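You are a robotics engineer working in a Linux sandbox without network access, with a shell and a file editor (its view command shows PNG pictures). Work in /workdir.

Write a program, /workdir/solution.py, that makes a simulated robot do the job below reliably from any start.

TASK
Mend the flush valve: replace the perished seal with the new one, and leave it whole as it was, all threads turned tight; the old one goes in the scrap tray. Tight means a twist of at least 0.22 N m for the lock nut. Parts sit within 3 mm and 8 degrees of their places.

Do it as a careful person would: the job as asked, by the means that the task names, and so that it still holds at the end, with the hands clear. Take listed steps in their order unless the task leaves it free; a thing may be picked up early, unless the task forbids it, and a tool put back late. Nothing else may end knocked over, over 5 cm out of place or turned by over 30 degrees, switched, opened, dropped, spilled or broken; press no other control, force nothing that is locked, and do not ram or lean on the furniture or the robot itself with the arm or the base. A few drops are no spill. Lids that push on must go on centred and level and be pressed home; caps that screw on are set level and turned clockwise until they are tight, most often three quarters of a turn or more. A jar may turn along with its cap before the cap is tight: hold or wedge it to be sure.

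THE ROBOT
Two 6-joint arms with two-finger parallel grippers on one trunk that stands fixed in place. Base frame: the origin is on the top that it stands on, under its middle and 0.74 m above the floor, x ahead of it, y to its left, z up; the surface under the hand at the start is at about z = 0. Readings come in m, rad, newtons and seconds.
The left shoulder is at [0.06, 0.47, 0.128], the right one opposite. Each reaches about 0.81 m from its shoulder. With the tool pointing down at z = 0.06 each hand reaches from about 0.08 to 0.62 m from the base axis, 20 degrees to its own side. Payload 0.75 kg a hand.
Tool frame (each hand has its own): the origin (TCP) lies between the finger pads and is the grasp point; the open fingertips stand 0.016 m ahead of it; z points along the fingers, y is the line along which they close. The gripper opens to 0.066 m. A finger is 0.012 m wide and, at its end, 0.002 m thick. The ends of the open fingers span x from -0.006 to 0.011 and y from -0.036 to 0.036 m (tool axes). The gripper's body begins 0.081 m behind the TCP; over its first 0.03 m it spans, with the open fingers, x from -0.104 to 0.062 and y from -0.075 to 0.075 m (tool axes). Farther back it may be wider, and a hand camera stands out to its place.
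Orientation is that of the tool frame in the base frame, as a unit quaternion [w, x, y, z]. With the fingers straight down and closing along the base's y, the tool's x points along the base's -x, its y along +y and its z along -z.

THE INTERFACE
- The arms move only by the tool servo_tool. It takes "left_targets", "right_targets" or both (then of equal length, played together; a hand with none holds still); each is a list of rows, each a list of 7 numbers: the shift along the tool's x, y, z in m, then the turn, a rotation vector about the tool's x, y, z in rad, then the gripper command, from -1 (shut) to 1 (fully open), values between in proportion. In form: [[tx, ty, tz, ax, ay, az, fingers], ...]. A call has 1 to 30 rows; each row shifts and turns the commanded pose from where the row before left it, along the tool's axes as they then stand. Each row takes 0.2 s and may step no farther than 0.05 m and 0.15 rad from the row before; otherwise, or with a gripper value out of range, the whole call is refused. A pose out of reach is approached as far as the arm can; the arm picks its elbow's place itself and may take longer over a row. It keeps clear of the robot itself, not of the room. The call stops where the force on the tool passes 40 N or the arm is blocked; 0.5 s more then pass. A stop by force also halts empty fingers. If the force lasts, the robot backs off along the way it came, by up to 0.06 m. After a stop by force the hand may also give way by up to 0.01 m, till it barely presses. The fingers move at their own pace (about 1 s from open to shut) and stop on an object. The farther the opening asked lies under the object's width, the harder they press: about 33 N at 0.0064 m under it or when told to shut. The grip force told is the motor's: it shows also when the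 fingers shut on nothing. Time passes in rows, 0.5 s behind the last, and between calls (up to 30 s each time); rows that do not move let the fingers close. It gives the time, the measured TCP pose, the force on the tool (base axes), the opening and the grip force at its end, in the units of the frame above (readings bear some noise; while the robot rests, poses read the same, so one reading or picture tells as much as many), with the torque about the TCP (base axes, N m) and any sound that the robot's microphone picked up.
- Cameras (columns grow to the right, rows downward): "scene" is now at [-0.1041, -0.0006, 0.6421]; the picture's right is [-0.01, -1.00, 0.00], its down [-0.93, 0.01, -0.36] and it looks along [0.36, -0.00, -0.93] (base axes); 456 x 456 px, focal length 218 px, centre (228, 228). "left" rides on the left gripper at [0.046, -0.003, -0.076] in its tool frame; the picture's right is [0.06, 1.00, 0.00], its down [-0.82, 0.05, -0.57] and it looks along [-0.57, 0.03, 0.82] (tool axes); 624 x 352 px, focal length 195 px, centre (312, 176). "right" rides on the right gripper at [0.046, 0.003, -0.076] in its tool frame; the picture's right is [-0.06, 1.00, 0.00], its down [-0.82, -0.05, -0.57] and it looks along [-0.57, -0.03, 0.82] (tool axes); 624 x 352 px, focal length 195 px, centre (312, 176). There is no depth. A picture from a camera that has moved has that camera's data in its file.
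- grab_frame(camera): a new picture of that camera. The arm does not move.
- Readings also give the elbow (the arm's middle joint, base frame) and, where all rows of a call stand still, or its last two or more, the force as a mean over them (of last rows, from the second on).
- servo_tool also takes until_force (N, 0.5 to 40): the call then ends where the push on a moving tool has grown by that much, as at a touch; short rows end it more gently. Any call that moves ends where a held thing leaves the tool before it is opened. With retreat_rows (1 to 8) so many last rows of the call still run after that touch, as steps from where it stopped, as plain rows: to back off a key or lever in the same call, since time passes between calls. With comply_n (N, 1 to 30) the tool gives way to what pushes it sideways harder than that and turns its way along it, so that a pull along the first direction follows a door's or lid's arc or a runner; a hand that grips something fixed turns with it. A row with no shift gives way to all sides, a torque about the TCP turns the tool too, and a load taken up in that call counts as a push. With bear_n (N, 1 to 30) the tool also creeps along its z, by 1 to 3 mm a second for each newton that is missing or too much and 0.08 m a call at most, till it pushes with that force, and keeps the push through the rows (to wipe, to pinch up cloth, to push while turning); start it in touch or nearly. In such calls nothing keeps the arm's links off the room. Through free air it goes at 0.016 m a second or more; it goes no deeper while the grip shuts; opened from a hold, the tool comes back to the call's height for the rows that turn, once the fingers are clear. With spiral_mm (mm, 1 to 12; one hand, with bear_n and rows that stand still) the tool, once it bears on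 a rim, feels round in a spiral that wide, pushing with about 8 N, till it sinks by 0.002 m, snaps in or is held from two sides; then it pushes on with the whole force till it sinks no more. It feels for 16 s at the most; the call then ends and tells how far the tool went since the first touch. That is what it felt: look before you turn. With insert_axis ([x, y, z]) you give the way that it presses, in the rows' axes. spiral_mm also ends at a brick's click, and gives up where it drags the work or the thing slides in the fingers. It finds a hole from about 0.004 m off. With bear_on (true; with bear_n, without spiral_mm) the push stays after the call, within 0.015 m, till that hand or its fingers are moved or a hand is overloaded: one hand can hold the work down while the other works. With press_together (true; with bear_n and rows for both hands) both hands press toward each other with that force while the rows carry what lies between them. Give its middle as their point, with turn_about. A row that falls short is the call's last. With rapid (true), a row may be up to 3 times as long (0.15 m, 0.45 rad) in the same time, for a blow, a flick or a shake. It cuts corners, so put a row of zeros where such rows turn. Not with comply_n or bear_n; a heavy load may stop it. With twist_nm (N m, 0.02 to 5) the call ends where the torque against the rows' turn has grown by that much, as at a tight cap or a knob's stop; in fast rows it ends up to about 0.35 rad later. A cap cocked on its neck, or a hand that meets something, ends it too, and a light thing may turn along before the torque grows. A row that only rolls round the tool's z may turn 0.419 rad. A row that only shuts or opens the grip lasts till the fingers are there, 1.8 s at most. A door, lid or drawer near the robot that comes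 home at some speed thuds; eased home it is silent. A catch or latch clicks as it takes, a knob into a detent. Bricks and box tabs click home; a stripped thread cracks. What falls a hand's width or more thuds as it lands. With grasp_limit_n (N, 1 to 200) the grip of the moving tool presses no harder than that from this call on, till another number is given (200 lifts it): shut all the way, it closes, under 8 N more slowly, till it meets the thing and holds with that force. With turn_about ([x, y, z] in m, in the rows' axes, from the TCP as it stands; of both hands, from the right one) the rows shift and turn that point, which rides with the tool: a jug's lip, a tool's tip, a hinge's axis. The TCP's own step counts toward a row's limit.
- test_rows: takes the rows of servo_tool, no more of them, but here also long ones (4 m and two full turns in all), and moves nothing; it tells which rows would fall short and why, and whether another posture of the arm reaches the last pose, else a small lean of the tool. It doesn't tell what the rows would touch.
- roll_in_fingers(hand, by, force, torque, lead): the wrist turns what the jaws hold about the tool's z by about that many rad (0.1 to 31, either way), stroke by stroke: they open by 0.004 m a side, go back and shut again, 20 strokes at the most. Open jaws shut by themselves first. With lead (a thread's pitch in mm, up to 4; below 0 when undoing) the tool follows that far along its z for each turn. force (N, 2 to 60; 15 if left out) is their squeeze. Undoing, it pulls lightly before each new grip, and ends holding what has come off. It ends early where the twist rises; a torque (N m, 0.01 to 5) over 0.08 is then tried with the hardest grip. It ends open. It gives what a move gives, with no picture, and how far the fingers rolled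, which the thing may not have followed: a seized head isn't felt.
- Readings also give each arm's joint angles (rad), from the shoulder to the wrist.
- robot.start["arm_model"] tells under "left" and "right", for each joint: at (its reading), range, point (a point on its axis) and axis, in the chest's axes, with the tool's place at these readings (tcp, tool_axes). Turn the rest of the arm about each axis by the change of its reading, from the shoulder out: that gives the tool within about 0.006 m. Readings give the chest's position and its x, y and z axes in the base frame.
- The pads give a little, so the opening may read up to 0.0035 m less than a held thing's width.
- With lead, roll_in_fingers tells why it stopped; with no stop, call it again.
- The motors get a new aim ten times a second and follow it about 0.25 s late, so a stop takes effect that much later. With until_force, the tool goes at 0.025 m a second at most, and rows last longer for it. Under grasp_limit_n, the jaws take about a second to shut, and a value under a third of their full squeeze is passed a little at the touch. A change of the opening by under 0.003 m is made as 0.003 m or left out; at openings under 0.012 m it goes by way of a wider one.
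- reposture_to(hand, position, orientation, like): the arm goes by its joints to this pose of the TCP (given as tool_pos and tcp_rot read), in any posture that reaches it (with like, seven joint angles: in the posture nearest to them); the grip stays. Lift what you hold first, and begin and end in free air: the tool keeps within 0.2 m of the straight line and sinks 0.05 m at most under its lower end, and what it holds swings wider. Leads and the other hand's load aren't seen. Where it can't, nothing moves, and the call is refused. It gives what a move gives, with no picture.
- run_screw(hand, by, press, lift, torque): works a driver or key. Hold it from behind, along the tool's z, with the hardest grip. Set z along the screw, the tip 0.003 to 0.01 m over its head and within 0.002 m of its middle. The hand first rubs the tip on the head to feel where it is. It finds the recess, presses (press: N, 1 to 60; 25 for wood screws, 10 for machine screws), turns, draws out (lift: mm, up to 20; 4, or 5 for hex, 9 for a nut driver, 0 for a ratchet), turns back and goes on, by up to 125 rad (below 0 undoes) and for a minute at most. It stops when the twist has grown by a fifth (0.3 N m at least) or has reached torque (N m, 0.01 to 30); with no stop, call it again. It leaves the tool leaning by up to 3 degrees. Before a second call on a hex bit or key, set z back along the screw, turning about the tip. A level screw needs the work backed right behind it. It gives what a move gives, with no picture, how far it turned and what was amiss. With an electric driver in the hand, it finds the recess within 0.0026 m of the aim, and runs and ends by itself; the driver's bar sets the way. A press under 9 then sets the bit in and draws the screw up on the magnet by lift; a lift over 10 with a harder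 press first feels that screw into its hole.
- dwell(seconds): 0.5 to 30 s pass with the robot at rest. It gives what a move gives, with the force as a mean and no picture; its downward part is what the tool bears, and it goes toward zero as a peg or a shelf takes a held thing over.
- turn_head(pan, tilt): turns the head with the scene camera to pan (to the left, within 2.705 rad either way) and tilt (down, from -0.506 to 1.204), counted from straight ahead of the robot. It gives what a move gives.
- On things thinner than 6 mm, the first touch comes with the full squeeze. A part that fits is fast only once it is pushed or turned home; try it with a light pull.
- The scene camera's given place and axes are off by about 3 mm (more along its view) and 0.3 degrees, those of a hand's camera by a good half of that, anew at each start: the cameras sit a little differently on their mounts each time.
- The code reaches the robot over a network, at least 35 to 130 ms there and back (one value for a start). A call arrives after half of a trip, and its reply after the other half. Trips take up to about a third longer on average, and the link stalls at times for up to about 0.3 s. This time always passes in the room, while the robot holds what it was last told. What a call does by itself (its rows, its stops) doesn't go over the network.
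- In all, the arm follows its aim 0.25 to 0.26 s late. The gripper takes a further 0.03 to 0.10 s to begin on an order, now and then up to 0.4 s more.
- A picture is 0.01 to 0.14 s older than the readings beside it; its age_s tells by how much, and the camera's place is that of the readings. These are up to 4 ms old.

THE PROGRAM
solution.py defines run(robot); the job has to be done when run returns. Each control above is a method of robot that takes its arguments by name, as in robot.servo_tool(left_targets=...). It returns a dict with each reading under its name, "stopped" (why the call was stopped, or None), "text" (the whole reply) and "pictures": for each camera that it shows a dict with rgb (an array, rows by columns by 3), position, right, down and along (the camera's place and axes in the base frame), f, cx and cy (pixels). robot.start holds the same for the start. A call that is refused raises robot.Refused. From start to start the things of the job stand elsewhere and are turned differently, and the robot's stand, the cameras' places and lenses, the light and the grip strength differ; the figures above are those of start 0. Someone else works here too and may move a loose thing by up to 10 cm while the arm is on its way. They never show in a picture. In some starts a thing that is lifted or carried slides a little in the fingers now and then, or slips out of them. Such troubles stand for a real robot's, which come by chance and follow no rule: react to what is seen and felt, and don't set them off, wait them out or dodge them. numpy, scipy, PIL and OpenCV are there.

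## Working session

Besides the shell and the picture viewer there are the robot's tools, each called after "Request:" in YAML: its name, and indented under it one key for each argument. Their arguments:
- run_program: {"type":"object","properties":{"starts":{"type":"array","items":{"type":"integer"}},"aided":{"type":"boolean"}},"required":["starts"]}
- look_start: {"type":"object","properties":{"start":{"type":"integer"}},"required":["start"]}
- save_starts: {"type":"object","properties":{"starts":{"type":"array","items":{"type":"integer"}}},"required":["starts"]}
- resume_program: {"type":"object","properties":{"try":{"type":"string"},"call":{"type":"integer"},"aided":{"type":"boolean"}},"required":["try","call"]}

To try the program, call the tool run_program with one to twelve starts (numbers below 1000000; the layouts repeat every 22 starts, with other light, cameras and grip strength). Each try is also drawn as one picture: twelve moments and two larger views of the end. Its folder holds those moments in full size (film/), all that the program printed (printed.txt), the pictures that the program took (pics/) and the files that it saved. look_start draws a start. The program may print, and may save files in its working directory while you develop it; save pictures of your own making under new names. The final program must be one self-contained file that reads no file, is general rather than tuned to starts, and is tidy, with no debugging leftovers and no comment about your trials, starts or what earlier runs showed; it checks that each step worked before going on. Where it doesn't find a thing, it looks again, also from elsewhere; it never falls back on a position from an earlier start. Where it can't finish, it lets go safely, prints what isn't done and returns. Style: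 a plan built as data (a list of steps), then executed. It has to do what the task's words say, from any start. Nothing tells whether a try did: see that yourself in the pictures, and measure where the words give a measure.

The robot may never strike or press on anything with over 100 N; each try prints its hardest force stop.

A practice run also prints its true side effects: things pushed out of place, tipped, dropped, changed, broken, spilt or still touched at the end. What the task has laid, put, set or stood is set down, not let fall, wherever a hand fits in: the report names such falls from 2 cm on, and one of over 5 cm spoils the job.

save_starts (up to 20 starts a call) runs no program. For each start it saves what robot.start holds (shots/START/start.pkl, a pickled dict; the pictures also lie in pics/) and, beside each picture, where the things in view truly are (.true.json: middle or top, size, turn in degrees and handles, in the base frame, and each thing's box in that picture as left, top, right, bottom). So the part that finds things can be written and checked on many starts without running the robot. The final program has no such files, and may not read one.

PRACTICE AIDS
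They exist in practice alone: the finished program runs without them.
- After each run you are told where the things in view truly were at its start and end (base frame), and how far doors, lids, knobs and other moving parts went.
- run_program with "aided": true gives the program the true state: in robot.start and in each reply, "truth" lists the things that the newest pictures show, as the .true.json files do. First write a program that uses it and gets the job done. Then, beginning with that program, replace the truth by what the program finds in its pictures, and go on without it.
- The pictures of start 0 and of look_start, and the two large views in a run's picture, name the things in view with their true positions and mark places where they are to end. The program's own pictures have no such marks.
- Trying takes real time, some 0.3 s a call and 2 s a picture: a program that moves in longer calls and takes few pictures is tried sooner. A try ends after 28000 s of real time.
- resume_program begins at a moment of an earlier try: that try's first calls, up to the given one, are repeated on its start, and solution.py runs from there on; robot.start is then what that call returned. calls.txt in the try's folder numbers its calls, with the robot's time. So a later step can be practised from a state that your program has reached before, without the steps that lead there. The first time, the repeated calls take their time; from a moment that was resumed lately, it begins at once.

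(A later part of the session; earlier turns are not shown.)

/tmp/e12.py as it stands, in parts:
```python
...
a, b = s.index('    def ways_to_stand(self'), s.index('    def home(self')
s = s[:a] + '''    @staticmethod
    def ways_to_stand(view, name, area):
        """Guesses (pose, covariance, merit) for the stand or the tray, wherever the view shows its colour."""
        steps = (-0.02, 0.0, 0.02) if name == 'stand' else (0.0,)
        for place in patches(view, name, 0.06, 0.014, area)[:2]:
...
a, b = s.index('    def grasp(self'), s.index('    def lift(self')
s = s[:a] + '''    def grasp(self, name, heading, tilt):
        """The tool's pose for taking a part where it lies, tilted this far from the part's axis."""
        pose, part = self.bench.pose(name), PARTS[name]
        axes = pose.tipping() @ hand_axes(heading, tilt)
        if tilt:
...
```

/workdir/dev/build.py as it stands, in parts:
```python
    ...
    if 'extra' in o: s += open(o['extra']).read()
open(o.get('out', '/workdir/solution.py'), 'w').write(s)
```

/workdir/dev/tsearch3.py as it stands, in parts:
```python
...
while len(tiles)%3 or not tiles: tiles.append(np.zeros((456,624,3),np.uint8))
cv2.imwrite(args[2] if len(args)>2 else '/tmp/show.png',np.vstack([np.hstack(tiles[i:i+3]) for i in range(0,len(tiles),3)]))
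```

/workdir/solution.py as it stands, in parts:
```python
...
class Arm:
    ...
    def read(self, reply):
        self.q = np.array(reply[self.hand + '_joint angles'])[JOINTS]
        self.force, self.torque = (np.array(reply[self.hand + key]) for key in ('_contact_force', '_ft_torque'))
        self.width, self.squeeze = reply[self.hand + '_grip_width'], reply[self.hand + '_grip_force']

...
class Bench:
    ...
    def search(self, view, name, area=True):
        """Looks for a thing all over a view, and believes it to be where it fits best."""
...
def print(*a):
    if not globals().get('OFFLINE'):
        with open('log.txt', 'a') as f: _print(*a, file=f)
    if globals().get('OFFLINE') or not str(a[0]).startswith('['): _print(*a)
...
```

```bash
cd /workdir && export OMP_NUM_THREADS=1 OPENBLAS_NUM_THREADS=1 && cat src/c_fit.py && python3 dev/build.py final && python3 - <<'E'
import ast,re,collections
s=open('/workdir/solution.py').read()
print(len(s.splitlines()),'lines; long:',[ (i+1,len(l)) for i,l in enumerate(s.splitlines()) if len(l)>120])
t=ast.parse(s)
words=collections.Counter(re.findall(r'[A-Za-z_]\w*',re.sub(r'""".*?"""','',re.sub(r'#.*','',s),flags=re.S)))
defs=set()
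for n in ast.walk(t):
    if isinstance(n,(ast.FunctionDef,ast.ClassDef)): defs.add(n.name)
    if isinstance(n,ast.Name) and isinstance(n.ctx,ast.Store): defs.add(n.id)
    if isinstance(n,ast.Attribute) and isinstance(n.ctx,ast.Store): defs.add(n.attr)
    if isinstance(n,ast.alias): defs.add(n.asname or n.name)
    if isinstance(n,ast.arg): defs.add(n.arg)
print('used once:',sorted(d for d in defs if words[d]<2))
for f in ast.walk(t):
    if isinstance(f,ast.FunctionDef):
        st={n.id for n in ast.walk(f) if isinstance(n,ast.Name) and isinstance(n.ctx,ast.Store)}|{a.arg for a in f.args.args}
        ld={n.id for n in ast.walk(f) if isinstance(n,ast.Name) and isinstance(n.ctx,ast.Load)}
        u=st-ld-{'_','self'}
        if u: print(f.name,u)
print([l for l in s.splitlines() if re.search(r'debug|open\(|pickle|truth|trial|TODO|start \d',l)])
E
cat dev/mock.py | head -40
```

```text
# ---------------------------------------------------------------- fitting outlines to a picture

class View:
    """A picture, the pose of its camera and the pixels that something nearer covers."""

    def __init__(self, picture, camera):
        rgb = balanced(picture['rgb'].astype(np.float32) / 255)
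        self.lab = cv2.GaussianBlur(cv2.cvtColor(np.minimum(0.62 * rgb, 1), cv2.COLOR_RGB2Lab), (0, 0), 0.6)
        self.hsv = cv2.cvtColor(rgb, cv2.COLOR_RGB2HSV)
        self.f = picture['f']
        self.centre = np.array([picture['cx'], picture['cy']]) - 0.5
        self.camera = camera
        self.covered = np.zeros(rgb.shape[:2], bool)

    def depth(self, points):
        return (points - self.camera.p) @ self.camera.R[:, 2]

    def pixels(self, points):
        c = (points - self.camera.p) @ self.camera.R
        return c[..., :2] / np.maximum(c[..., 2:], 1e-3) * self.f + self.centre

    def silhouette(self, pose, hulls, margin=0):
        """The pixels within the convex hull of any of these sets of points."""
        mask = np.zeros(self.covered.shape, np.uint8)
        for points in hulls:
            hull = cv2.convexHull(np.clip(self.pixels(pose.carry(points)), -5000, 5000).round().astype(np.int32))
            cv2.fillConvexPoly(mask, hull, 1)
            cv2.polylines(mask, [hull], True, 1, max(2 * margin, 1))
        return mask > 0

    def cover(self, pose, hulls, margin=3):
        """Marks a thing as hiding what lies behind it."""
        self.covered |= self.silhouette(pose, hulls, margin)

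    def shows(self, points):
        uv = self.pixels(points)
        height, width = self.covered.shape
        inside = (self.depth(points) > 0.02) & (uv > 3).all(-1) & (uv < (width - 4, height - 4)).all(-1)
        u, v = uv[inside].round().astype(int).T
        inside[inside] = ~self.covered[v, u]
        return inside

    def sample(self, uv):
        uv = uv.astype(np.float32)
        return cv2.remap(self.lab, uv[..., 0], uv[..., 1], cv2.INTER_CUBIC, borderMode=cv2.BORDER_REPLICATE)


def balanced(rgb):
    """A picture with its exposure and colour cast set by the green of the table, whose brightness becomes 1."""
    hue, saturation, value = cv2.split(cv2.cvtColor(rgb, cv2.COLOR_RGB2HSV))
    table = (abs(hue - 118) < 45) & (abs(saturation - 0.2) < 0.1) & (value > 0.4 * np.percentile(value, 85))
    scale = (0.87, 1.0, 0.835) / np.median(rgb[table], axis=0) if table.sum() > 500 else 1.6
    return (rgb * scale).astype(np.float32)


def camera_pose(picture):
    return Pose(picture['position'], squared_up([picture['right'], picture['down'], picture['along']]).T)


def behind(points, eye, drums, skin=0.0007):
    """Which points lie within or behind one of these drums, which share the z axis."""
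    ray = eye - points
    rise = np.where(abs(ray[:, 2]) < 1e-9, 1e-9, ray[:, 2])
    nearest = -(points[:, :2] * ray[:, :2]).sum(1) / np.maximum((ray[:, :2] ** 2).sum(1), 1e-12)
    hidden = np.zeros(len(points), bool)
    for r, low, high in drums:
        a, b = (low - points[:, 2]) / rise, (high - skin - points[:, 2]) / rise
        first, last = np.maximum(np.minimum(a, b), 0), np.minimum(np.maximum(a, b), 1)
        closest = points[:, :2] + np.clip(nearest, first, last)[:, None] * ray[:, :2]
        hidden |= (first < last) & (np.linalg.norm(closest, axis=1) < r - skin)
    return hidden


class Outline:
    """The edge points that a view should show of a stack of (shape, height), and how they move."""

    def __init__(self, view, stack, pose):
        eye = pose.R.T @ (view.camera.p - pose.p)
        edges = [(points + z * UP, tangents, k) for k, (shape, z) in enumerate(stack)
                 for points, tangents in shape.edges(eye - z * UP)]
        local, tangents = (np.vstack([edge[i] for edge in edges]) for i in (0, 1))
        edge_of = np.repeat(np.arange(len(edges)), [len(edge[0]) for edge in edges])
        drums = np.vstack([shape.drums + (0, z, z) for shape, z in stack])
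        points = pose.carry(local)
        keep = view.shows(points) & ~behind(local, eye, drums)
        points, tangents = points[keep], tangents[keep] @ pose.R.T
        self.view, self.count, self.edge = view, len(points), edge_of[keep]
        self.piece = np.array([edge[2] for edge in edges])[self.edge]
        self.uv = view.pixels(points)
        along = view.pixels(points + 1e-4 * tangents) - self.uv
        self.along = along / (np.linalg.norm(along, axis=1, keepdims=True) + 1e-12)
        self.normal = self.along[:, ::-1] * (1, -1)
        slant = -(self.normal * (self.uv - view.centre)).sum(1) / view.f
        pull = np.c_[self.normal, slant] @ view.camera.R.T * (view.f / view.depth(points))[:, None]
        self.slope = np.c_[pull, np.cross(points - pose.p, pull)]

    def contrast(self, reach):
        """The colour gradient across each point, every half pixel out to `reach`."""
        offsets = np.arange(-reach - 1, reach + 1.01, 0.5)
        line = self.uv[:, None] + offsets[:, None] * self.normal[:, None]
        profile = sum(self.view.sample(line + k * self.along[:, None]) for k in (-1, 0, 1)) / 3
        return offsets[1:-1], np.linalg.norm(profile[:, 2:] - profile[:, :-2], axis=2)

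    def candidates(self, reach):
        """Offset and strength of the three strongest edges across each point."""
        offsets, g = self.contrast(reach)
        left, middle, right = g[:, :-2], g[:, 1:-1], g[:, 2:]
        strength = np.where((middle >= left) & (middle > right) & (middle > 2.5), middle, 0)
        places = offsets[1:-1] + 0.25 * (left - right) / np.minimum(left - 2 * middle + right, -1e-6)
        best = np.argsort(-strength, axis=1)[:, :3]
        return np.take_along_axis(places, best, 1), np.take_along_axis(strength, best, 1)


def rough_fit(view, stack, pose, prior):
    """A cross-entropy search, within the prior, for the pose that puts most points on edges."""
    outline = Outline(view, stack, pose)
    if outline.count < 12:
        return pose
    play = np.sqrt(((outline.slope @ prior) * outline.slope).sum(1))
    reach = int(np.clip(3 * np.percentile(play, 90), 4, 36))
    offsets, g = outline.contrast(reach)
    g = np.minimum(g, 12)
    weight = np.linalg.inv(prior)
    random = np.random.default_rng(0)
    mean, cov = np.zeros(6), prior
    for blur in (4, 3, 3, 2, 2, 1.5, 1):
        smooth = gaussian_filter1d(g, blur, axis=1)
        tries = random.multivariate_normal(mean, cov, 900, check_valid='ignore')
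        index = np.clip(((tries @ outline.slope.T - offsets[0]) * 2).round().astype(int), 0, len(offsets) - 1)
        score = smooth[np.arange(outline.count), index].mean(1) - 0.03 * ((tries @ weight) * tries).sum(1)
        elite = tries[np.argsort(-score)[:45]]
        mean, cov = elite.mean(0), np.cov(elite.T) * 1.3
    return pose.nudged(mean)


class Fit:
    """The pose of a stack in a view, given a guess and its covariance.

    Beside the pose it solves for each loose part's play and for a small bias of each edge, so
    that `cov` is honest. `overall` is the share that was found of the outline's `count` points,
    and `sharpness` the same with faint edges counting less.
    """

    def __init__(self, view, stack, guess, prior, seed=None):
        start = (guess, prior) if seed is None else (guess.nudged(seed), prior / 6)
        self.pose, self.cov = rough_fit(view, stack, *start), prior
        for gate in (3.0, 2.0, 1.5):
            outline = Outline(view, stack, self.pose)
            if outline.count < 20:
                self.overall = self.sharpness = self.count = 0
                break
            self.improve(outline, stack, guess, prior, gate)
        self.delta = self.pose.minus(guess)
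        self.surprise = float(self.delta @ np.linalg.solve(prior, self.delta))

    def improve(self, outline, stack, guess, prior, gate):
        columns, deviations = [outline.slope], []
        for k, (shape, _) in enumerate(stack):
            columns.append(outline.slope[:, :2] * (outline.piece == k)[:, None])
            deviations += [shape.play * (k > 0) + 1e-6] * 2
        edges = np.unique(outline.edge)
        slope = np.hstack(columns + [outline.edge[:, None] == edges])
        stiffness = block_diag(np.linalg.inv(prior), np.diag(1 / np.r_[deviations, np.full(len(edges), 0.3)] ** 2))
        spent = np.r_[self.pose.minus(guess), np.zeros(len(stiffness) - 6)]
        places, strengths = outline.candidates(gate + 2)
        rows, step = np.arange(outline.count), np.zeros(len(stiffness))
        for _ in range(6):
            misses = places - (slope @ step)[:, None]
            pick = np.argmax(np.sqrt(strengths) * np.exp(-2 * np.minimum(abs(misses) / gate, 5) ** 2), 1)
            miss, strength = misses[rows, pick], strengths[rows, pick]
            weight = np.minimum(strength / 10, 1) * np.maximum(1 - (miss / gate) ** 2, 0) ** 2 / 0.5 ** 2
            cov = np.linalg.inv(slope.T @ (slope * weight[:, None]) + stiffness)
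            step = step + cov @ (slope.T @ (weight * miss) - stiffness @ (spent + step))
        found = (abs(miss) < 1) & (strength > 0)
        self.pose, self.cov, self.overall = self.pose.nudged(step[:6]), cov[:6, :6], found.mean()
        self.shifts = step[6:6 + 2 * len(stack)].reshape(-1, 2)
        self.sharpness = (found * np.minimum(strength / 20, 1)).mean()
        self.count = outline.count
        self.debug = (outline, miss + (slope @ step) - outline.slope @ step[:6], strength, found, step)


def wide_fit(view, stack, guess, prior):
    """The best of the fits from starting points all over a wide prior."""
    seeds = np.random.default_rng(0).multivariate_normal(np.zeros(6), 1.5 * prior, 24, check_valid='ignore')
    return max((Fit(view, stack, guess, prior, seed) for seed in (None, *seeds)),
               key=lambda fit: fit.sharpness - 0.003 * fit.surprise)
1738 lines; long: []
used once: ['__add__', '__getitem__', '__matmul__']
edges {'eye'}
[]
"""A rough stand-in for the robot, for shaking out the program's logic."""
import sys, pickle, json, glob, subprocess, os
opts = dict(a.split('=') for a in sys.argv[2:])
out = '/tmp/mock_sol_%d.py' % os.getpid()
subprocess.run(["python3", "/workdir/dev/build.py", "out=" + out] + ["%s=%s" % (k, opts[k]) for k in ("extra", "last") if k in opts]); OFFLINE = True; JOINTLOG = 'joints' in opts
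exec(compile(open(out).read(), out, 'exec'))
RGB = {'nut': (60, 58, 55), 'head': (72, 150, 80), 'float': (86, 138, 190), 'cage': (250, 249, 240), 'tube': (226, 217, 195), 'old seal': (86, 77, 63), 'new seal': (235, 105, 85), 'stand': (140, 142, 145)}
class Mock:
    class Refused(Exception): pass
    def __init__(s, n, slips=(), moves=()):
        s.rng = np.random.default_rng(n); st = pickle.load(open('/workdir/shots/%d/start.pkl' % n, 'rb')); s.st = st; s.t = 0
        T = {}
        for f in glob.glob('/workdir/shots/%d/pics/*.true.json' % n):
            for t in json.load(open(f))['things']: T[t['name']] = t
        c = lambda k: flat(T[k].get('centre', T[k].get('top')))
        s.V = c('lock nut'); s.P = {k: upright(s.V + PARTS[k].seat * UP) for k in PARTS}; s.P['stand'] = upright(s.V)
        s.P['new seal'] = upright(c('new seal') + PEG_SHOULDER * UP); s.peg = c('new seal'); s.P['tray'] = upright(c('scrap tray'), T['scrap tray']['yaw'] * DEG)
        s.thread = 0.0; s.A = {}; s.slips, s.moves, s.carries = dict(slips), dict(moves), 0; s.hard = 0; s.near = {}
        for h in ('left', 'right'):
            ch = Chain(st, h); q = np.array(st[h + '_joint angles'])[JOINTS]; tool = ch.forward(q)[0]
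            rd = Pose(st[h + '_tool_pos'], Rotation.from_quat(np.roll(st[h + '_tcp_rot'], -1)).as_matrix())
            s.A[h] = dict(ch=ch, q=q, aim=q.copy(), cmd=tool.nudged(np.r_[0, 0, .002, 0, .012, 0]), w=.066, held=None, off=s.rng.normal(0, [.008, .005, .005, .03, .012, .04]), mount=rd.inverse() @ camera_pose(st['pictures'][h]), F=np.zeros(3), T=np.zeros(3), ask=.066)
        s.start = dict(st, pictures={c: s.picture(c) for c in ('left', 'right', 'scene')})
    def tool(s, h, q=None): a = s.A[h]; return a['ch'].forward((a['q'] if q is None else q) + a['off'])[0]
    def support(s, k, p):
        """height at which part k with foot p comes to rest"""
        d = norm(flat(p - s.P['stand'].p)); gate = PARTS[k].gates[0]
        if d < 0.02 and p[2] > PARTS[k].seat - .01:
            if p[2] > gate - 0.0015 and d > {'nut': .0013, 'cage': .0008, 'float': .0008}.get(k, .0025): return gate
            return PARTS[k].seat + (s.thread if k == 'nut' else 0)
        if norm(flat(p - s.peg)) < .01: return PEG_SHOULDER
        return TRAY_FLOOR if norm(flat(p - s.P['tray'].p)) < .04 else 0.0
    def drop(s, h, far=0):
        a = s.A[h]; k = a['held']; a['held'] = None; p = s.P[k].p
        if norm(flat(p - s.P['stand'].p)) < .004 and p[2] < ROD_TOP: p = flat(s.P['stand'].p) + p[2] * UP
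        elif far: p = p + far * toward(s.rng.uniform(-1.5, 1.5))
        z = s.support(k, p)
        if p[2] - z > .012: print('MOCK: %s fell %.0f mm' % (k, (p[2] - z) * 1e3))
        s.P[k] = upright(flat(p) + z * UP, s.P[k].yaw())
    def step(s, h, row, twist):
```

Request:
run_program:
  starts: [628,629,630,631,632,633,634,635,636,637,638,639]
  aided: false

```text
start 628: the program ran to its end; ended at 613 s after 454 calls; force stops 0; side effects: none; picture: runs/032_start628/film.png
truly, at the start (base frame, m): new seal middle [0.205, 0.111, 0.026], turned 126.0 degrees; valve cage middle [0.135, -0.1, 0.074], turned 90.0 degrees; half-flush float middle [0.135, -0.1, 0.126], turned 90.0 degrees; valve head middle [0.135, -0.1, 0.163], turned 90.0 degrees; lock nut middle [0.135, -0.1, 0.18], turned 90.0 degrees; scrap tray top [0.188, 0.266, 0.003], turned 100.0 degrees; seal peg middle [0.205, 0.111, 0.018], turned 126.0 degrees; flush valve stand middle [0.135, -0.1, 0.094], turned 90.0 degrees; scrap tray middle [0.188, 0.266, 0.014], turned 100.0 degrees; spare peg middle [0.02, 0.32, 0.018], turned 90.0 degrees
truly, at the end (base frame, m): new seal middle [0.135, -0.099, 0.058], turned 144.0 degrees; valve cage middle [0.135, -0.1, 0.074], turned -28.0 degrees; half-flush float middle [0.136, -0.1, 0.126], turned 90.0 degrees; valve head middle [0.135, -0.1, 0.163], turned 89.0 degrees; lock nut middle [0.135, -0.1, 0.18], turned -120.0 degrees; perished seal middle [0.187, 0.264, 0.005], turned 146.0 degrees; scrap tray top [0.188, 0.265, 0.003], turned 100.0 degrees; filter mat middle [0.33, -0.52, 0.008], turned 93.0 degrees; scrap tray middle [0.188, 0.265, 0.014], turned 100.0 degrees; spare peg middle [0.02, 0.32, 0.018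], turned 90.0 degrees
The valve has its new seal and its nut is tight; the old seal is in the scrap tray.

start 629: the program ran to its end; ended at 611 s after 452 calls; force stops 0; side effects: none; picture: runs/032_start629/film.png
truly, at the start (base frame, m): new seal middle [0.174, -0.017, 0.026], turned 86.0 degrees; valve cage middle [0.135, -0.15, 0.074], turned 90.0 degrees; half-flush float middle [0.135, -0.15, 0.126], turned 90.0 degrees; valve head middle [0.135, -0.15, 0.163], turned 90.0 degrees; lock nut middle [0.135, -0.15, 0.18], turned 90.0 degrees; scrap tray top [0.122, 0.173, 0.003], turned 85.0 degrees; filter mat middle [0.33, -0.57, 0.008], turned 93.0 degrees; flush valve stand middle [0.135, -0.15, 0.094], turned 90.0 degrees
truly, at the end (base frame, m): new seal middle [0.136, -0.149, 0.058], turned 40.0 degrees; valve cage middle [0.136, -0.149, 0.074], turned 87.0 degrees; half-flush float middle [0.135, -0.149, 0.126], turned 87.0 degrees; valve head middle [0.135, -0.149, 0.163], turned 87.0 degrees; lock nut middle [0.135, -0.15, 0.18], turned -56.0 degrees; perished seal middle [0.123, 0.179, 0.005], turned 130.0 degrees; scrap tray top [0.123, 0.175, 0.003], turned 85.0 degrees; filter mat middle [0.33, -0.57, 0.008], turned 93.0 degrees; flush valve stand middle [0.135, -0.15, 0.094], turned 90.0 degrees; scrap tray middle [0.123, 0.175, 0.014], turned 85.0 degrees
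The valve has its new seal and its nut is tight; the old seal is in the scrap tray.

start 630: the program ran to its end; ended at 687 s after 468 calls; force stops 0; side effects: none; picture: runs/032_start630/film.png
truly, at the start (base frame, m): new seal middle [0.14, 0.015, 0.026], turned 98.0 degrees; valve cage middle [0.035, -0.15, 0.074], turned 90.0 degrees; half-flush float middle [0.035, -0.15, 0.126], turned 90.0 degrees; valve head middle [0.035, -0.15, 0.163], turned 90.0 degrees; lock nut middle [0.035, -0.15, 0.18], turned 90.0 degrees; scrap tray top [0.144, 0.216, 0.003], turned 93.0 degrees; filter mat middle [0.23, -0.57, 0.008], turned 93.0 degrees; flush valve stand middle [0.035, -0.15, 0.094], turned 90.0 degrees; scrap tray middle [0.144, 0.216, 0.014], turned 93.0 degrees
truly, at the end (base frame, m): new seal middle [0.035, -0.15, 0.058], turned 111.0 degrees; valve cage middle [0.035, -0.149, 0.074], turned 95.0 degrees; half-flush float middle [0.036, -0.15, 0.126], turned 88.0 degrees; valve head middle [0.035, -0.15, 0.163], turned 88.0 degrees; lock nut middle [0.035, -0.15, 0.18], turned -56.0 degrees; perished seal middle [0.144, 0.219, 0.005], turned 130.0 degrees; scrap tray top [0.144, 0.219, 0.003], turned 93.0 degrees; filter mat middle [0.23, -0.57, 0.008], turned 93.0 degrees; scrap tray middle [0.144, 0.219, 0.014], turned 93.0 degrees
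While trying to take off the cage: the cage slipped out of the fingers.
The valve has its new seal and its nut is tight; the old seal is in the scrap tray.

start 631: the program ran to its end; ended at 640 s after 465 calls; force stops 0; side effects: none; picture: runs/032_start631/film.png
truly, at the start (base frame, m): new seal middle [0.177, -0.074, 0.026], turned 78.0 degrees; valve cage middle [0.035, -0.15, 0.074], turned 90.0 degrees; half-flush float middle [0.035, -0.15, 0.126], turned 90.0 degrees; valve head middle [0.035, -0.15, 0.163], turned 90.0 degrees; lock nut middle [0.035, -0.15, 0.18], turned 90.0 degrees; scrap tray top [0.156, 0.215, 0.003], turned 88.0 degrees; filter mat middle [0.23, -0.57, 0.008], turned 93.0 degrees; scrap tray middle [0.156, 0.215, 0.014], turned 88.0 degrees; seal peg middle [0.177, -0.074, 0.018], turned 78.0 degrees
truly, at the end (base frame, m): valve cage middle [0.035, -0.15, 0.074], turned 93.0 degrees; half-flush float middle [0.035, -0.15, 0.126], turned 90.0 degrees; valve head middle [0.035, -0.151, 0.163], turned 91.0 degrees; lock nut middle [0.035, -0.15, 0.18], turned -66.0 degrees; perished seal middle [0.155, 0.213, 0.005], turned 120.0 degrees; scrap tray top [0.156, 0.215, 0.003], turned 88.0 degrees; filter mat middle [0.23, -0.57, 0.008], turned 93.0 degrees; scrap tray middle [0.156, 0.215, 0.014], turned 88.0 degrees
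While trying to take off the cage: the cage slipped out of the fingers.
The valve has its new seal and its nut is tight; the old seal is in the scrap tray.

start 632: the program ran to its end; ended at 712 s after 499 calls; force stops 0; side effects: none; picture: runs/032_start632/film.png
truly, at the start (base frame, m): new seal middle [0.171, -0.062, 0.026], turned 89.0 degrees; valve cage middle [0.035, -0.15, 0.074], turned 90.0 degrees; half-flush float middle [0.035, -0.15, 0.126], turned 90.0 degrees; valve head middle [0.035, -0.15, 0.163], turned 90.0 degrees; lock nut middle [0.035, -0.15, 0.18], turned 90.0 degrees; scrap tray top [0.095, 0.199, 0.003], turned 94.0 degrees; filter mat middle [0.23, -0.57, 0.008], turned 93.0 degrees
truly, at the end (base frame, m): valve cage middle [0.036, -0.15, 0.074], turned 88.0 degrees; half-flush float middle [0.036, -0.149, 0.126], turned 90.0 degrees; valve head middle [0.036, -0.15, 0.163], turned 87.0 degrees; lock nut middle [0.035, -0.15, 0.18], turned -66.0 degrees; perished seal middle [0.094, 0.204, 0.005], turned 126.0 degrees; scrap tray top [0.094, 0.203, 0.003], turned 95.0 degrees; filter mat middle [0.23, -0.57, 0.008], turned 93.0 degrees; scrap tray middle [0.094, 0.203, 0.014], turned 95.0 degrees
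While trying to put on the tube: the tube slipped out of the fingers.
While trying to put on the tube: the tube has shifted in the fingers.
The valve has its new seal and its nut is tight; the old seal is in the scrap tray.

start 633: the program ran to its end; ended at 603 s after 459 calls; force stops 0; side effects: none; picture: runs/032_start633/film.png
truly, at the start (base frame, m): new seal middle [0.156, 0.051, 0.026], turned 112.0 degrees; valve cage middle [0.135, -0.15, 0.074], turned 90.0 degrees; half-flush float middle [0.135, -0.15, 0.126], turned 90.0 degrees; valve head middle [0.135, -0.15, 0.163], turned 90.0 degrees; lock nut middle [0.135, -0.15, 0.18], turned 90.0 degrees; scrap tray top [0.187, 0.199, 0.003], turned 80.0 degrees; flush valve stand middle [0.135, -0.15, 0.094], turned 90.0 degrees; filter mat middle [0.33, -0.57, 0.008], turned 93.0 degrees; scrap tray middle [0.187, 0.199, 0.014], turned 80.0 degrees
truly, at the end (base frame, m): new seal middle [0.135, -0.149, 0.058], turned 123.0 degrees; valve cage middle [0.135, -0.15, 0.074], turned 88.0 degrees; half-flush float middle [0.135, -0.15, 0.126], turned 88.0 degrees; valve head middle [0.135, -0.151, 0.163], turned 88.0 degrees; lock nut middle [0.135, -0.15, 0.18], turned -55.0 degrees; perished seal middle [0.188, 0.204, 0.005], turned 131.0 degrees; scrap tray top [0.188, 0.203, 0.003], turned 80.0 degrees; filter mat middle [0.33, -0.57, 0.008], turned 93.0 degrees; scrap tray middle [0.188, 0.203, 0.014], turned 80.0 degrees; flush valve stand middle [0.135, -0.15, 0.094], turned 90.0 degrees; spare peg middle [0.02, 0.27, 0.018], turned 90.0 degrees
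The valve has its new seal and its nut is tight; the old seal is in the scrap tray.

start 634: the program ran to its end; ended at 613 s after 456 calls; force stops 0; side effects: none; picture: runs/032_start634/film.png
truly, at the start (base frame, m): new seal middle [0.189, -0.081, 0.026], turned 91.0 degrees; valve cage middle [0.035, -0.15, 0.074], turned 90.0 degrees; half-flush float middle [0.035, -0.15, 0.126], turned 90.0 degrees; valve head middle [0.035, -0.15, 0.163], turned 90.0 degrees; lock nut middle [0.035, -0.15, 0.18], turned 90.0 degrees; scrap tray top [0.091, 0.19, 0.003], turned 78.0 degrees; filter mat middle [0.23, -0.57, 0.008], turned 93.0 degrees; seal peg middle [0.189, -0.081, 0.018], turned 91.0 degrees; flush valve stand middle [0.035, -0.15, 0.094], turned 90.0 degrees
truly, at the end (base frame, m): valve cage middle [0.034, -0.15, 0.074], turned 91.0 degrees; half-flush float middle [0.034, -0.15, 0.126], turned 91.0 degrees; valve head middle [0.035, -0.15, 0.163], turned 91.0 degrees; lock nut middle [0.035, -0.15, 0.18], turned -55.0 degrees; perished seal middle [0.092, 0.195, 0.005], turned 109.0 degrees; scrap tray top [0.092, 0.195, 0.003], turned 79.0 degrees; filter mat middle [0.23, -0.57, 0.008], turned 93.0 degrees; scrap tray middle [0.092, 0.195, 0.014], turned 79.0 degrees
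The valve has its new seal and its nut is tight; the old seal is in the scrap tray.

start 635: the program ran to its end; ended at 634 s after 456 calls; force stops 0; side effects: none; picture: runs/032_start635/film.png
truly, at the start (base frame, m): new seal middle [0.111, -0.011, 0.026], turned 128.0 degrees; valve cage middle [0.135, -0.15, 0.074], turned 90.0 degrees; half-flush float middle [0.135, -0.15, 0.126], turned 90.0 degrees; valve head middle [0.135, -0.15, 0.163], turned 90.0 degrees; lock nut middle [0.135, -0.15, 0.18], turned 90.0 degrees; scrap tray top [0.251, 0.178, 0.003], turned 93.0 degrees; flush valve stand middle [0.135, -0.15, 0.094], turned 90.0 degrees; scrap tray middle [0.251, 0.178, 0.014], turned 93.0 degrees; filter mat middle [0.33, -0.57, 0.008], turned 93.0 degrees
truly, at the end (base frame, m): valve cage middle [0.136, -0.151, 0.074], turned 93.0 degrees; half-flush float middle [0.136, -0.15, 0.126], turned 93.0 degrees; valve head middle [0.135, -0.151, 0.163], turned 94.0 degrees; lock nut middle [0.135, -0.15, 0.18], turned -37.0 degrees; perished seal middle [0.252, 0.18, 0.005], turned 142.0 degrees; scrap tray top [0.251, 0.178, 0.003], turned 93.0 degrees; filter mat middle [0.33, -0.57, 0.008], turned 93.0 degrees; scrap tray middle [0.251, 0.178, 0.014], turned 93.0 degrees; flush valve stand middle [0.135, -0.15, 0.094], turned 90.0 degrees; spare peg middle [0.02, 0.27, 0.018], turned 90.0 degrees
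The valve has its new seal and its nut is tight; the old seal is in the scrap tray.

start 636: the program ran to its end; ended at 606 s after 458 calls; force stops 0; side effects: none; picture: runs/032_start636/film.png
truly, at the start (base frame, m): new seal middle [0.11, 0.129, 0.026], turned 122.0 degrees; valve cage middle [0.135, -0.1, 0.074], turned 90.0 degrees; half-flush float middle [0.135, -0.1, 0.126], turned 90.0 degrees; valve head middle [0.135, -0.1, 0.163], turned 90.0 degrees; lock nut middle [0.135, -0.1, 0.18], turned 90.0 degrees; scrap tray top [0.207, 0.271, 0.003], turned 92.0 degrees; flush valve stand middle [0.135, -0.1, 0.094], turned 90.0 degrees; seal peg middle [0.11, 0.129, 0.018], turned 122.0 degrees; scrap tray middle [0.207, 0.271, 0.014], turned 92.0 degrees; spare peg middle [0.02, 0.32, 0.018], turned 90.0 degrees
truly, at the end (base frame, m): valve cage middle [0.135, -0.099, 0.074], turned -29.0 degrees; half-flush float middle [0.136, -0.1, 0.126], turned 90.0 degrees; valve head middle [0.135, -0.101, 0.163], turned 91.0 degrees; lock nut middle [0.135, -0.1, 0.18], turned -66.0 degrees; perished seal middle [0.207, 0.271, 0.005], turned 138.0 degrees; scrap tray top [0.207, 0.271, 0.003], turned 92.0 degrees; filter mat middle [0.33, -0.52, 0.008], turned 93.0 degrees; scrap tray middle [0.207, 0.271, 0.014], turned 92.0 degrees; spare peg middle [0.02, 0.32, 0.018], turned 90.0 degrees
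The valve has its new seal and its nut is tight; the old seal is in the scrap tray.

start 637: the program ran to its end; ended at 609 s after 460 calls; force stops 0; side effects: none; picture: runs/032_start637/film.png
truly, at the start (base frame, m): new seal middle [0.239, -0.019, 0.026], turned 108.0 degrees; valve cage middle [0.135, -0.15, 0.074], turned 90.0 degrees; half-flush float middle [0.135, -0.15, 0.126], turned 90.0 degrees; valve head middle [0.135, -0.15, 0.163], turned 90.0 degrees; lock nut middle [0.135, -0.15, 0.18], turned 90.0 degrees; scrap tray top [0.213, 0.214, 0.003], turned 80.0 degrees; filter mat middle [0.33, -0.57, 0.008], turned 93.0 degrees; flush valve stand middle [0.135, -0.15, 0.094], turned 90.0 degrees; scrap tray middle [0.213, 0.214, 0.014], turned 80.0 degrees
truly, at the end (base frame, m): valve cage middle [0.136, -0.15, 0.074], turned 89.0 degrees; half-flush float middle [0.136, -0.15, 0.126], turned 91.0 degrees; valve head middle [0.135, -0.15, 0.163], turned 90.0 degrees; lock nut middle [0.135, -0.15, 0.18], turned -63.0 degrees; perished seal middle [0.213, 0.214, 0.005], turned 108.0 degrees; scrap tray top [0.213, 0.214, 0.003], turned 80.0 degrees; filter mat middle [0.33, -0.57, 0.008], turned 93.0 degrees; scrap tray middle [0.213, 0.214, 0.014], turned 80.0 degrees; flush valve stand middle [0.135, -0.15, 0.094], turned 90.0 degrees; spare peg middle [0.02, 0.27, 0.018], turned 90.0 degrees
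The valve has its new seal and its nut is tight; the old seal is in the scrap tray.

start 638: the program ran to its end; ended at 617 s after 440 calls; force stops 0; side effects: none; picture: runs/032_start638/film.png
truly, at the start (base frame, m): new seal middle [0.182, -0.066, 0.026], turned 61.0 degrees; valve cage middle [0.035, -0.15, 0.074], turned 90.0 degrees; half-flush float middle [0.035, -0.15, 0.126], turned 90.0 degrees; valve head middle [0.035, -0.15, 0.163], turned 90.0 degrees; lock nut middle [0.035, -0.15, 0.18], turned 90.0 degrees; scrap tray top [0.173, 0.067, 0.003], turned 74.0 degrees; filter mat middle [0.23, -0.57, 0.008], turned 93.0 degrees
truly, at the end (base frame, m): new seal middle [0.035, -0.15, 0.058], turned 111.0 degrees; valve cage middle [0.036, -0.15, 0.074], turned 93.0 degrees; half-flush float middle [0.036, -0.149, 0.126], turned 93.0 degrees; valve head middle [0.035, -0.15, 0.163], turned 90.0 degrees; lock nut middle [0.035, -0.15, 0.18], turned -63.0 degrees; perished seal middle [0.174, 0.07, 0.005], turned 102.0 degrees; scrap tray top [0.174, 0.07, 0.003], turned 74.0 degrees; filter mat middle [0.23, -0.57, 0.008], turned 93.0 degrees
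The valve has its new seal and its nut is tight; the old seal is in the scrap tray.

start 639: the program ran to its end; ended at 620 s after 461 calls; force stops 0; side effects: none; picture: runs/032_start639/film.png
truly, at the start (base frame, m): new seal middle [0.102, 0.02, 0.026], turned 104.0 degrees; valve cage middle [0.035, -0.15, 0.074], turned 90.0 degrees; half-flush float middle [0.035, -0.15, 0.126], turned 90.0 degrees; valve head middle [0.035, -0.15, 0.163], turned 90.0 degrees; lock nut middle [0.035, -0.15, 0.18], turned 90.0 degrees; scrap tray top [0.088, 0.157, 0.003], turned -7.0 degrees; filter mat middle [0.23, -0.57, 0.008], turned 93.0 degrees
truly, at the end (base frame, m): new seal middle [0.035, -0.151, 0.058], turned 129.0 degrees; valve cage middle [0.036, -0.15, 0.074], turned 91.0 degrees; half-flush float middle [0.035, -0.151, 0.126], turned 91.0 degrees; valve head middle [0.035, -0.151, 0.163], turned 91.0 degrees; lock nut middle [0.035, -0.15, 0.18], turned -58.0 degrees; perished seal middle [0.086, 0.159, 0.005], turned 22.0 degrees; scrap tray top [0.084, 0.157, 0.003], turned -7.0 degrees; filter mat middle [0.23, -0.57, 0.008], turned 93.0 degrees
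The valve has its new seal and its nut is tight; the old seal is in the scrap tray.
```

View /workdir/runs/032_start632/film.png

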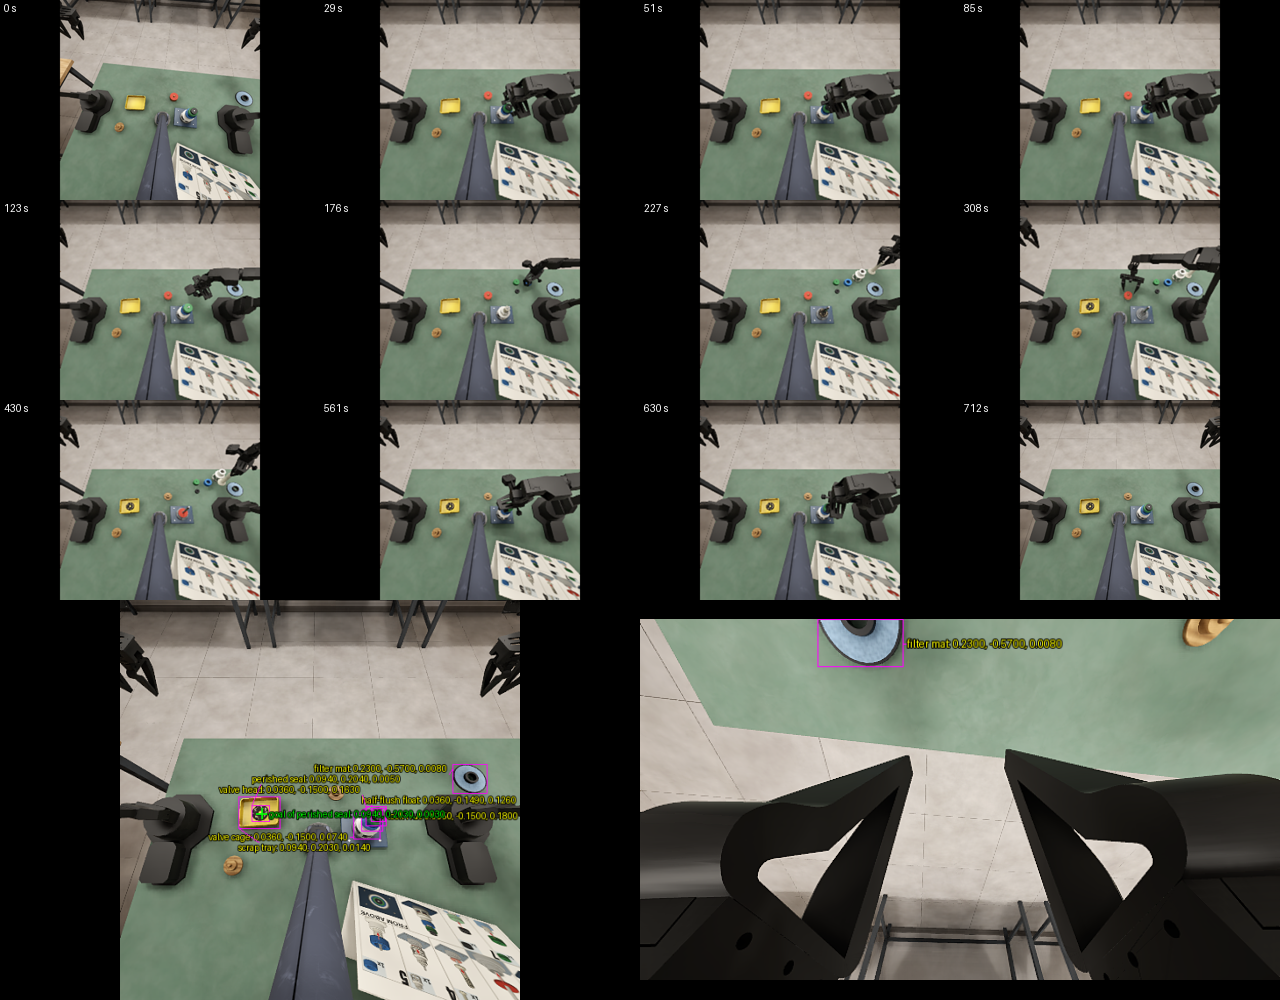

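View /workdir/runs/032_start628/film.png

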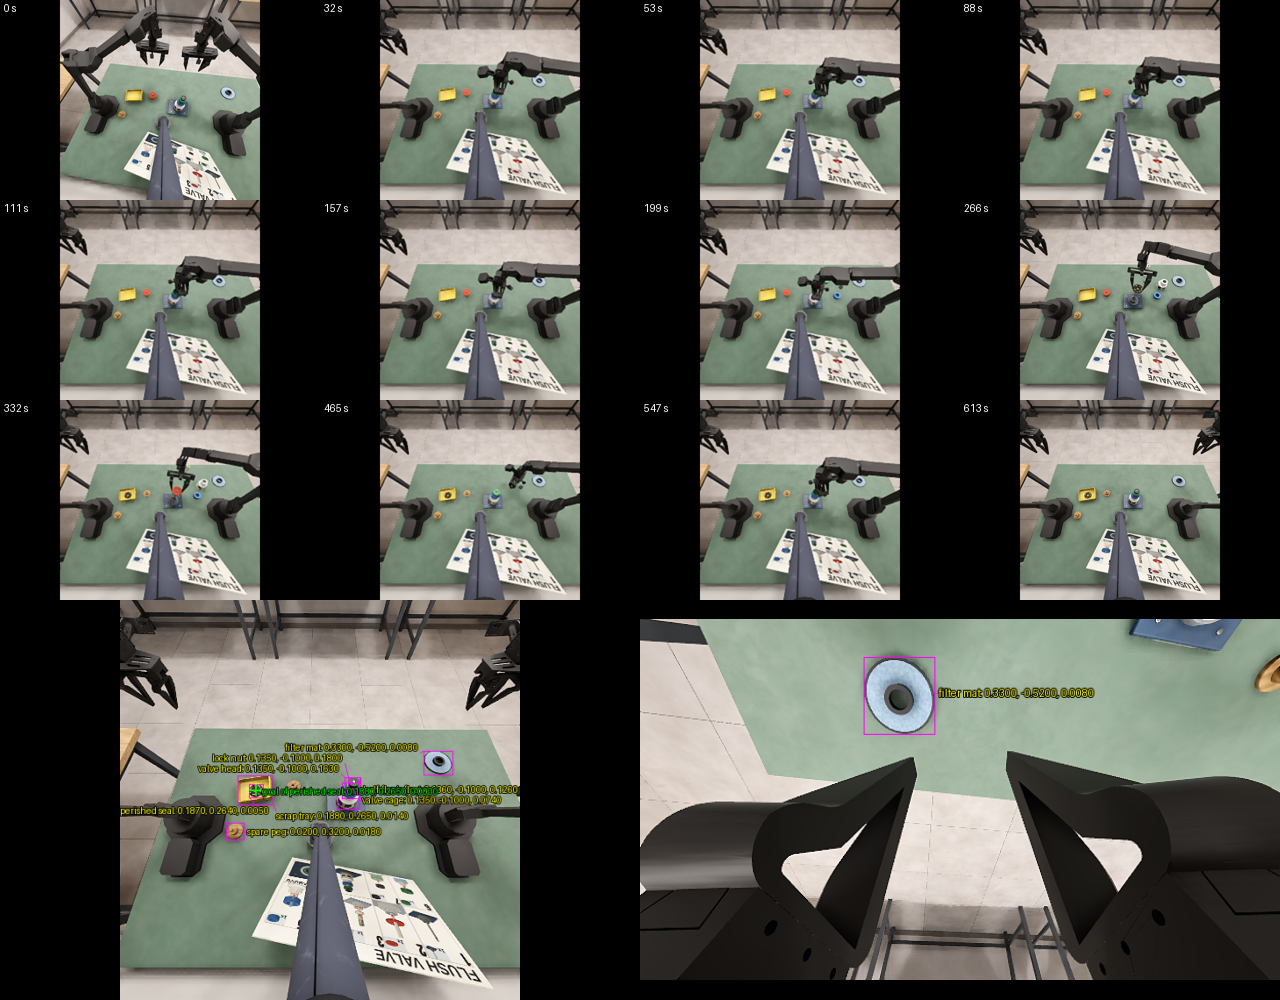

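```bash
cd /workdir && ls runs/032_start632 runs/032_start632/film && ls runs/032_start632/pics | wc -l && ls runs/032_start632/pics | tail -5 && tail -32 runs/032_start632/calls.txt | cut -c1-260; cat runs/032_start632/printed.txt
```

```text
runs/032_start632:
calls.txt
film
film.png
pics
printed.txt
solution.py

runs/032_start632/film:
00_0s.png
01_29s.png
02_51s.png
03_85s.png
04_123s.png
05_176s.png
06_227s.png
07_308s.png
08_430s.png
09_561s.png
10_630s.png
11_712s.png
296
528_right.png
536_right.json
536_right.png
547_right.json
547_right.png
468 665.7 s servo_tool
469 666.5 s servo_tool
470 667.5 s servo_tool
471 671.1 s servo_tool
472 671.2 s grab_frame
473 672.5 s servo_tool
474 673.3 s servo_tool
475 677.7 s servo_tool
476 679.9 s servo_tool
477 680.7 s servo_tool
478 681.6 s servo_tool
479 685.2 s servo_tool
480 685.3 s grab_frame
481 686.6 s servo_tool
482 687.5 s servo_tool
483 694.8 s servo_tool
484 696.5 s servo_tool
485 697.3 s servo_tool
486 698.3 s servo_tool
487 699.1 s servo_tool
488 699.2 s grab_frame
489 700.2 s servo_tool
490 701.1 s servo_tool
491 701.9 s servo_tool
492 702.7 s servo_tool
493 703.5 s servo_tool
494 704.3 s servo_tool
495 705.1 s servo_tool
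496 706.1 s servo_tool
497 707.1 s servo_tool
498 707.2 s grab_frame
499 712.1 s servo_tool
While trying to put on the tube: the tube slipped out of the fingers.
While trying to put on the tube: the tube has shifted in the fingers.
The valve has its new seal and its nut is tight; the old seal is in the scrap tray.
```

```bash
cd /workdir && python3 - <<'E'
import glob, cv2, numpy as np, json
tiles=[]
for s in range(628,640):
    d='runs/032_start%d'%s
    f=sorted(glob.glob(d+'/pics/*_right.png'),key=lambda p:int(p.split('/')[-1].split('_')[0]))[-1]
    im=cv2.imread(f)[90:300,200:424]
    im=cv2.resize(im,None,fx=1.6,fy=1.6,interpolation=cv2.INTER_CUBIC)
    cv2.putText(im,str(s),(4,20),0,.7,(0,255,255),2); tiles.append(im)
cv2.imwrite('/tmp/show.png',np.vstack([np.hstack(tiles[i:i+4]) for i in (0,4,8)]))
tiles=[]
for s in range(628,640):
    d='runs/032_start%d'%s
    f=sorted(glob.glob(d+'/film/*.png'))[-1]
    im=cv2.imread(f); h,w=im.shape[:2]
    im=im[int(h*.38):int(h*.66),int(w*.22):int(w*.72)]
    im=cv2.resize(im,(480,270),interpolation=cv2.INTER_CUBIC)
    cv2.putText(im,str(s),(4,20),0,.7,(0,255,255),2); tiles.append(im)
cv2.imwrite('/tmp/show2.png',np.vstack([np.hstack(tiles[i:i+3]) for i in (0,3,6,9)]))
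E
```

```text
(no output)
```

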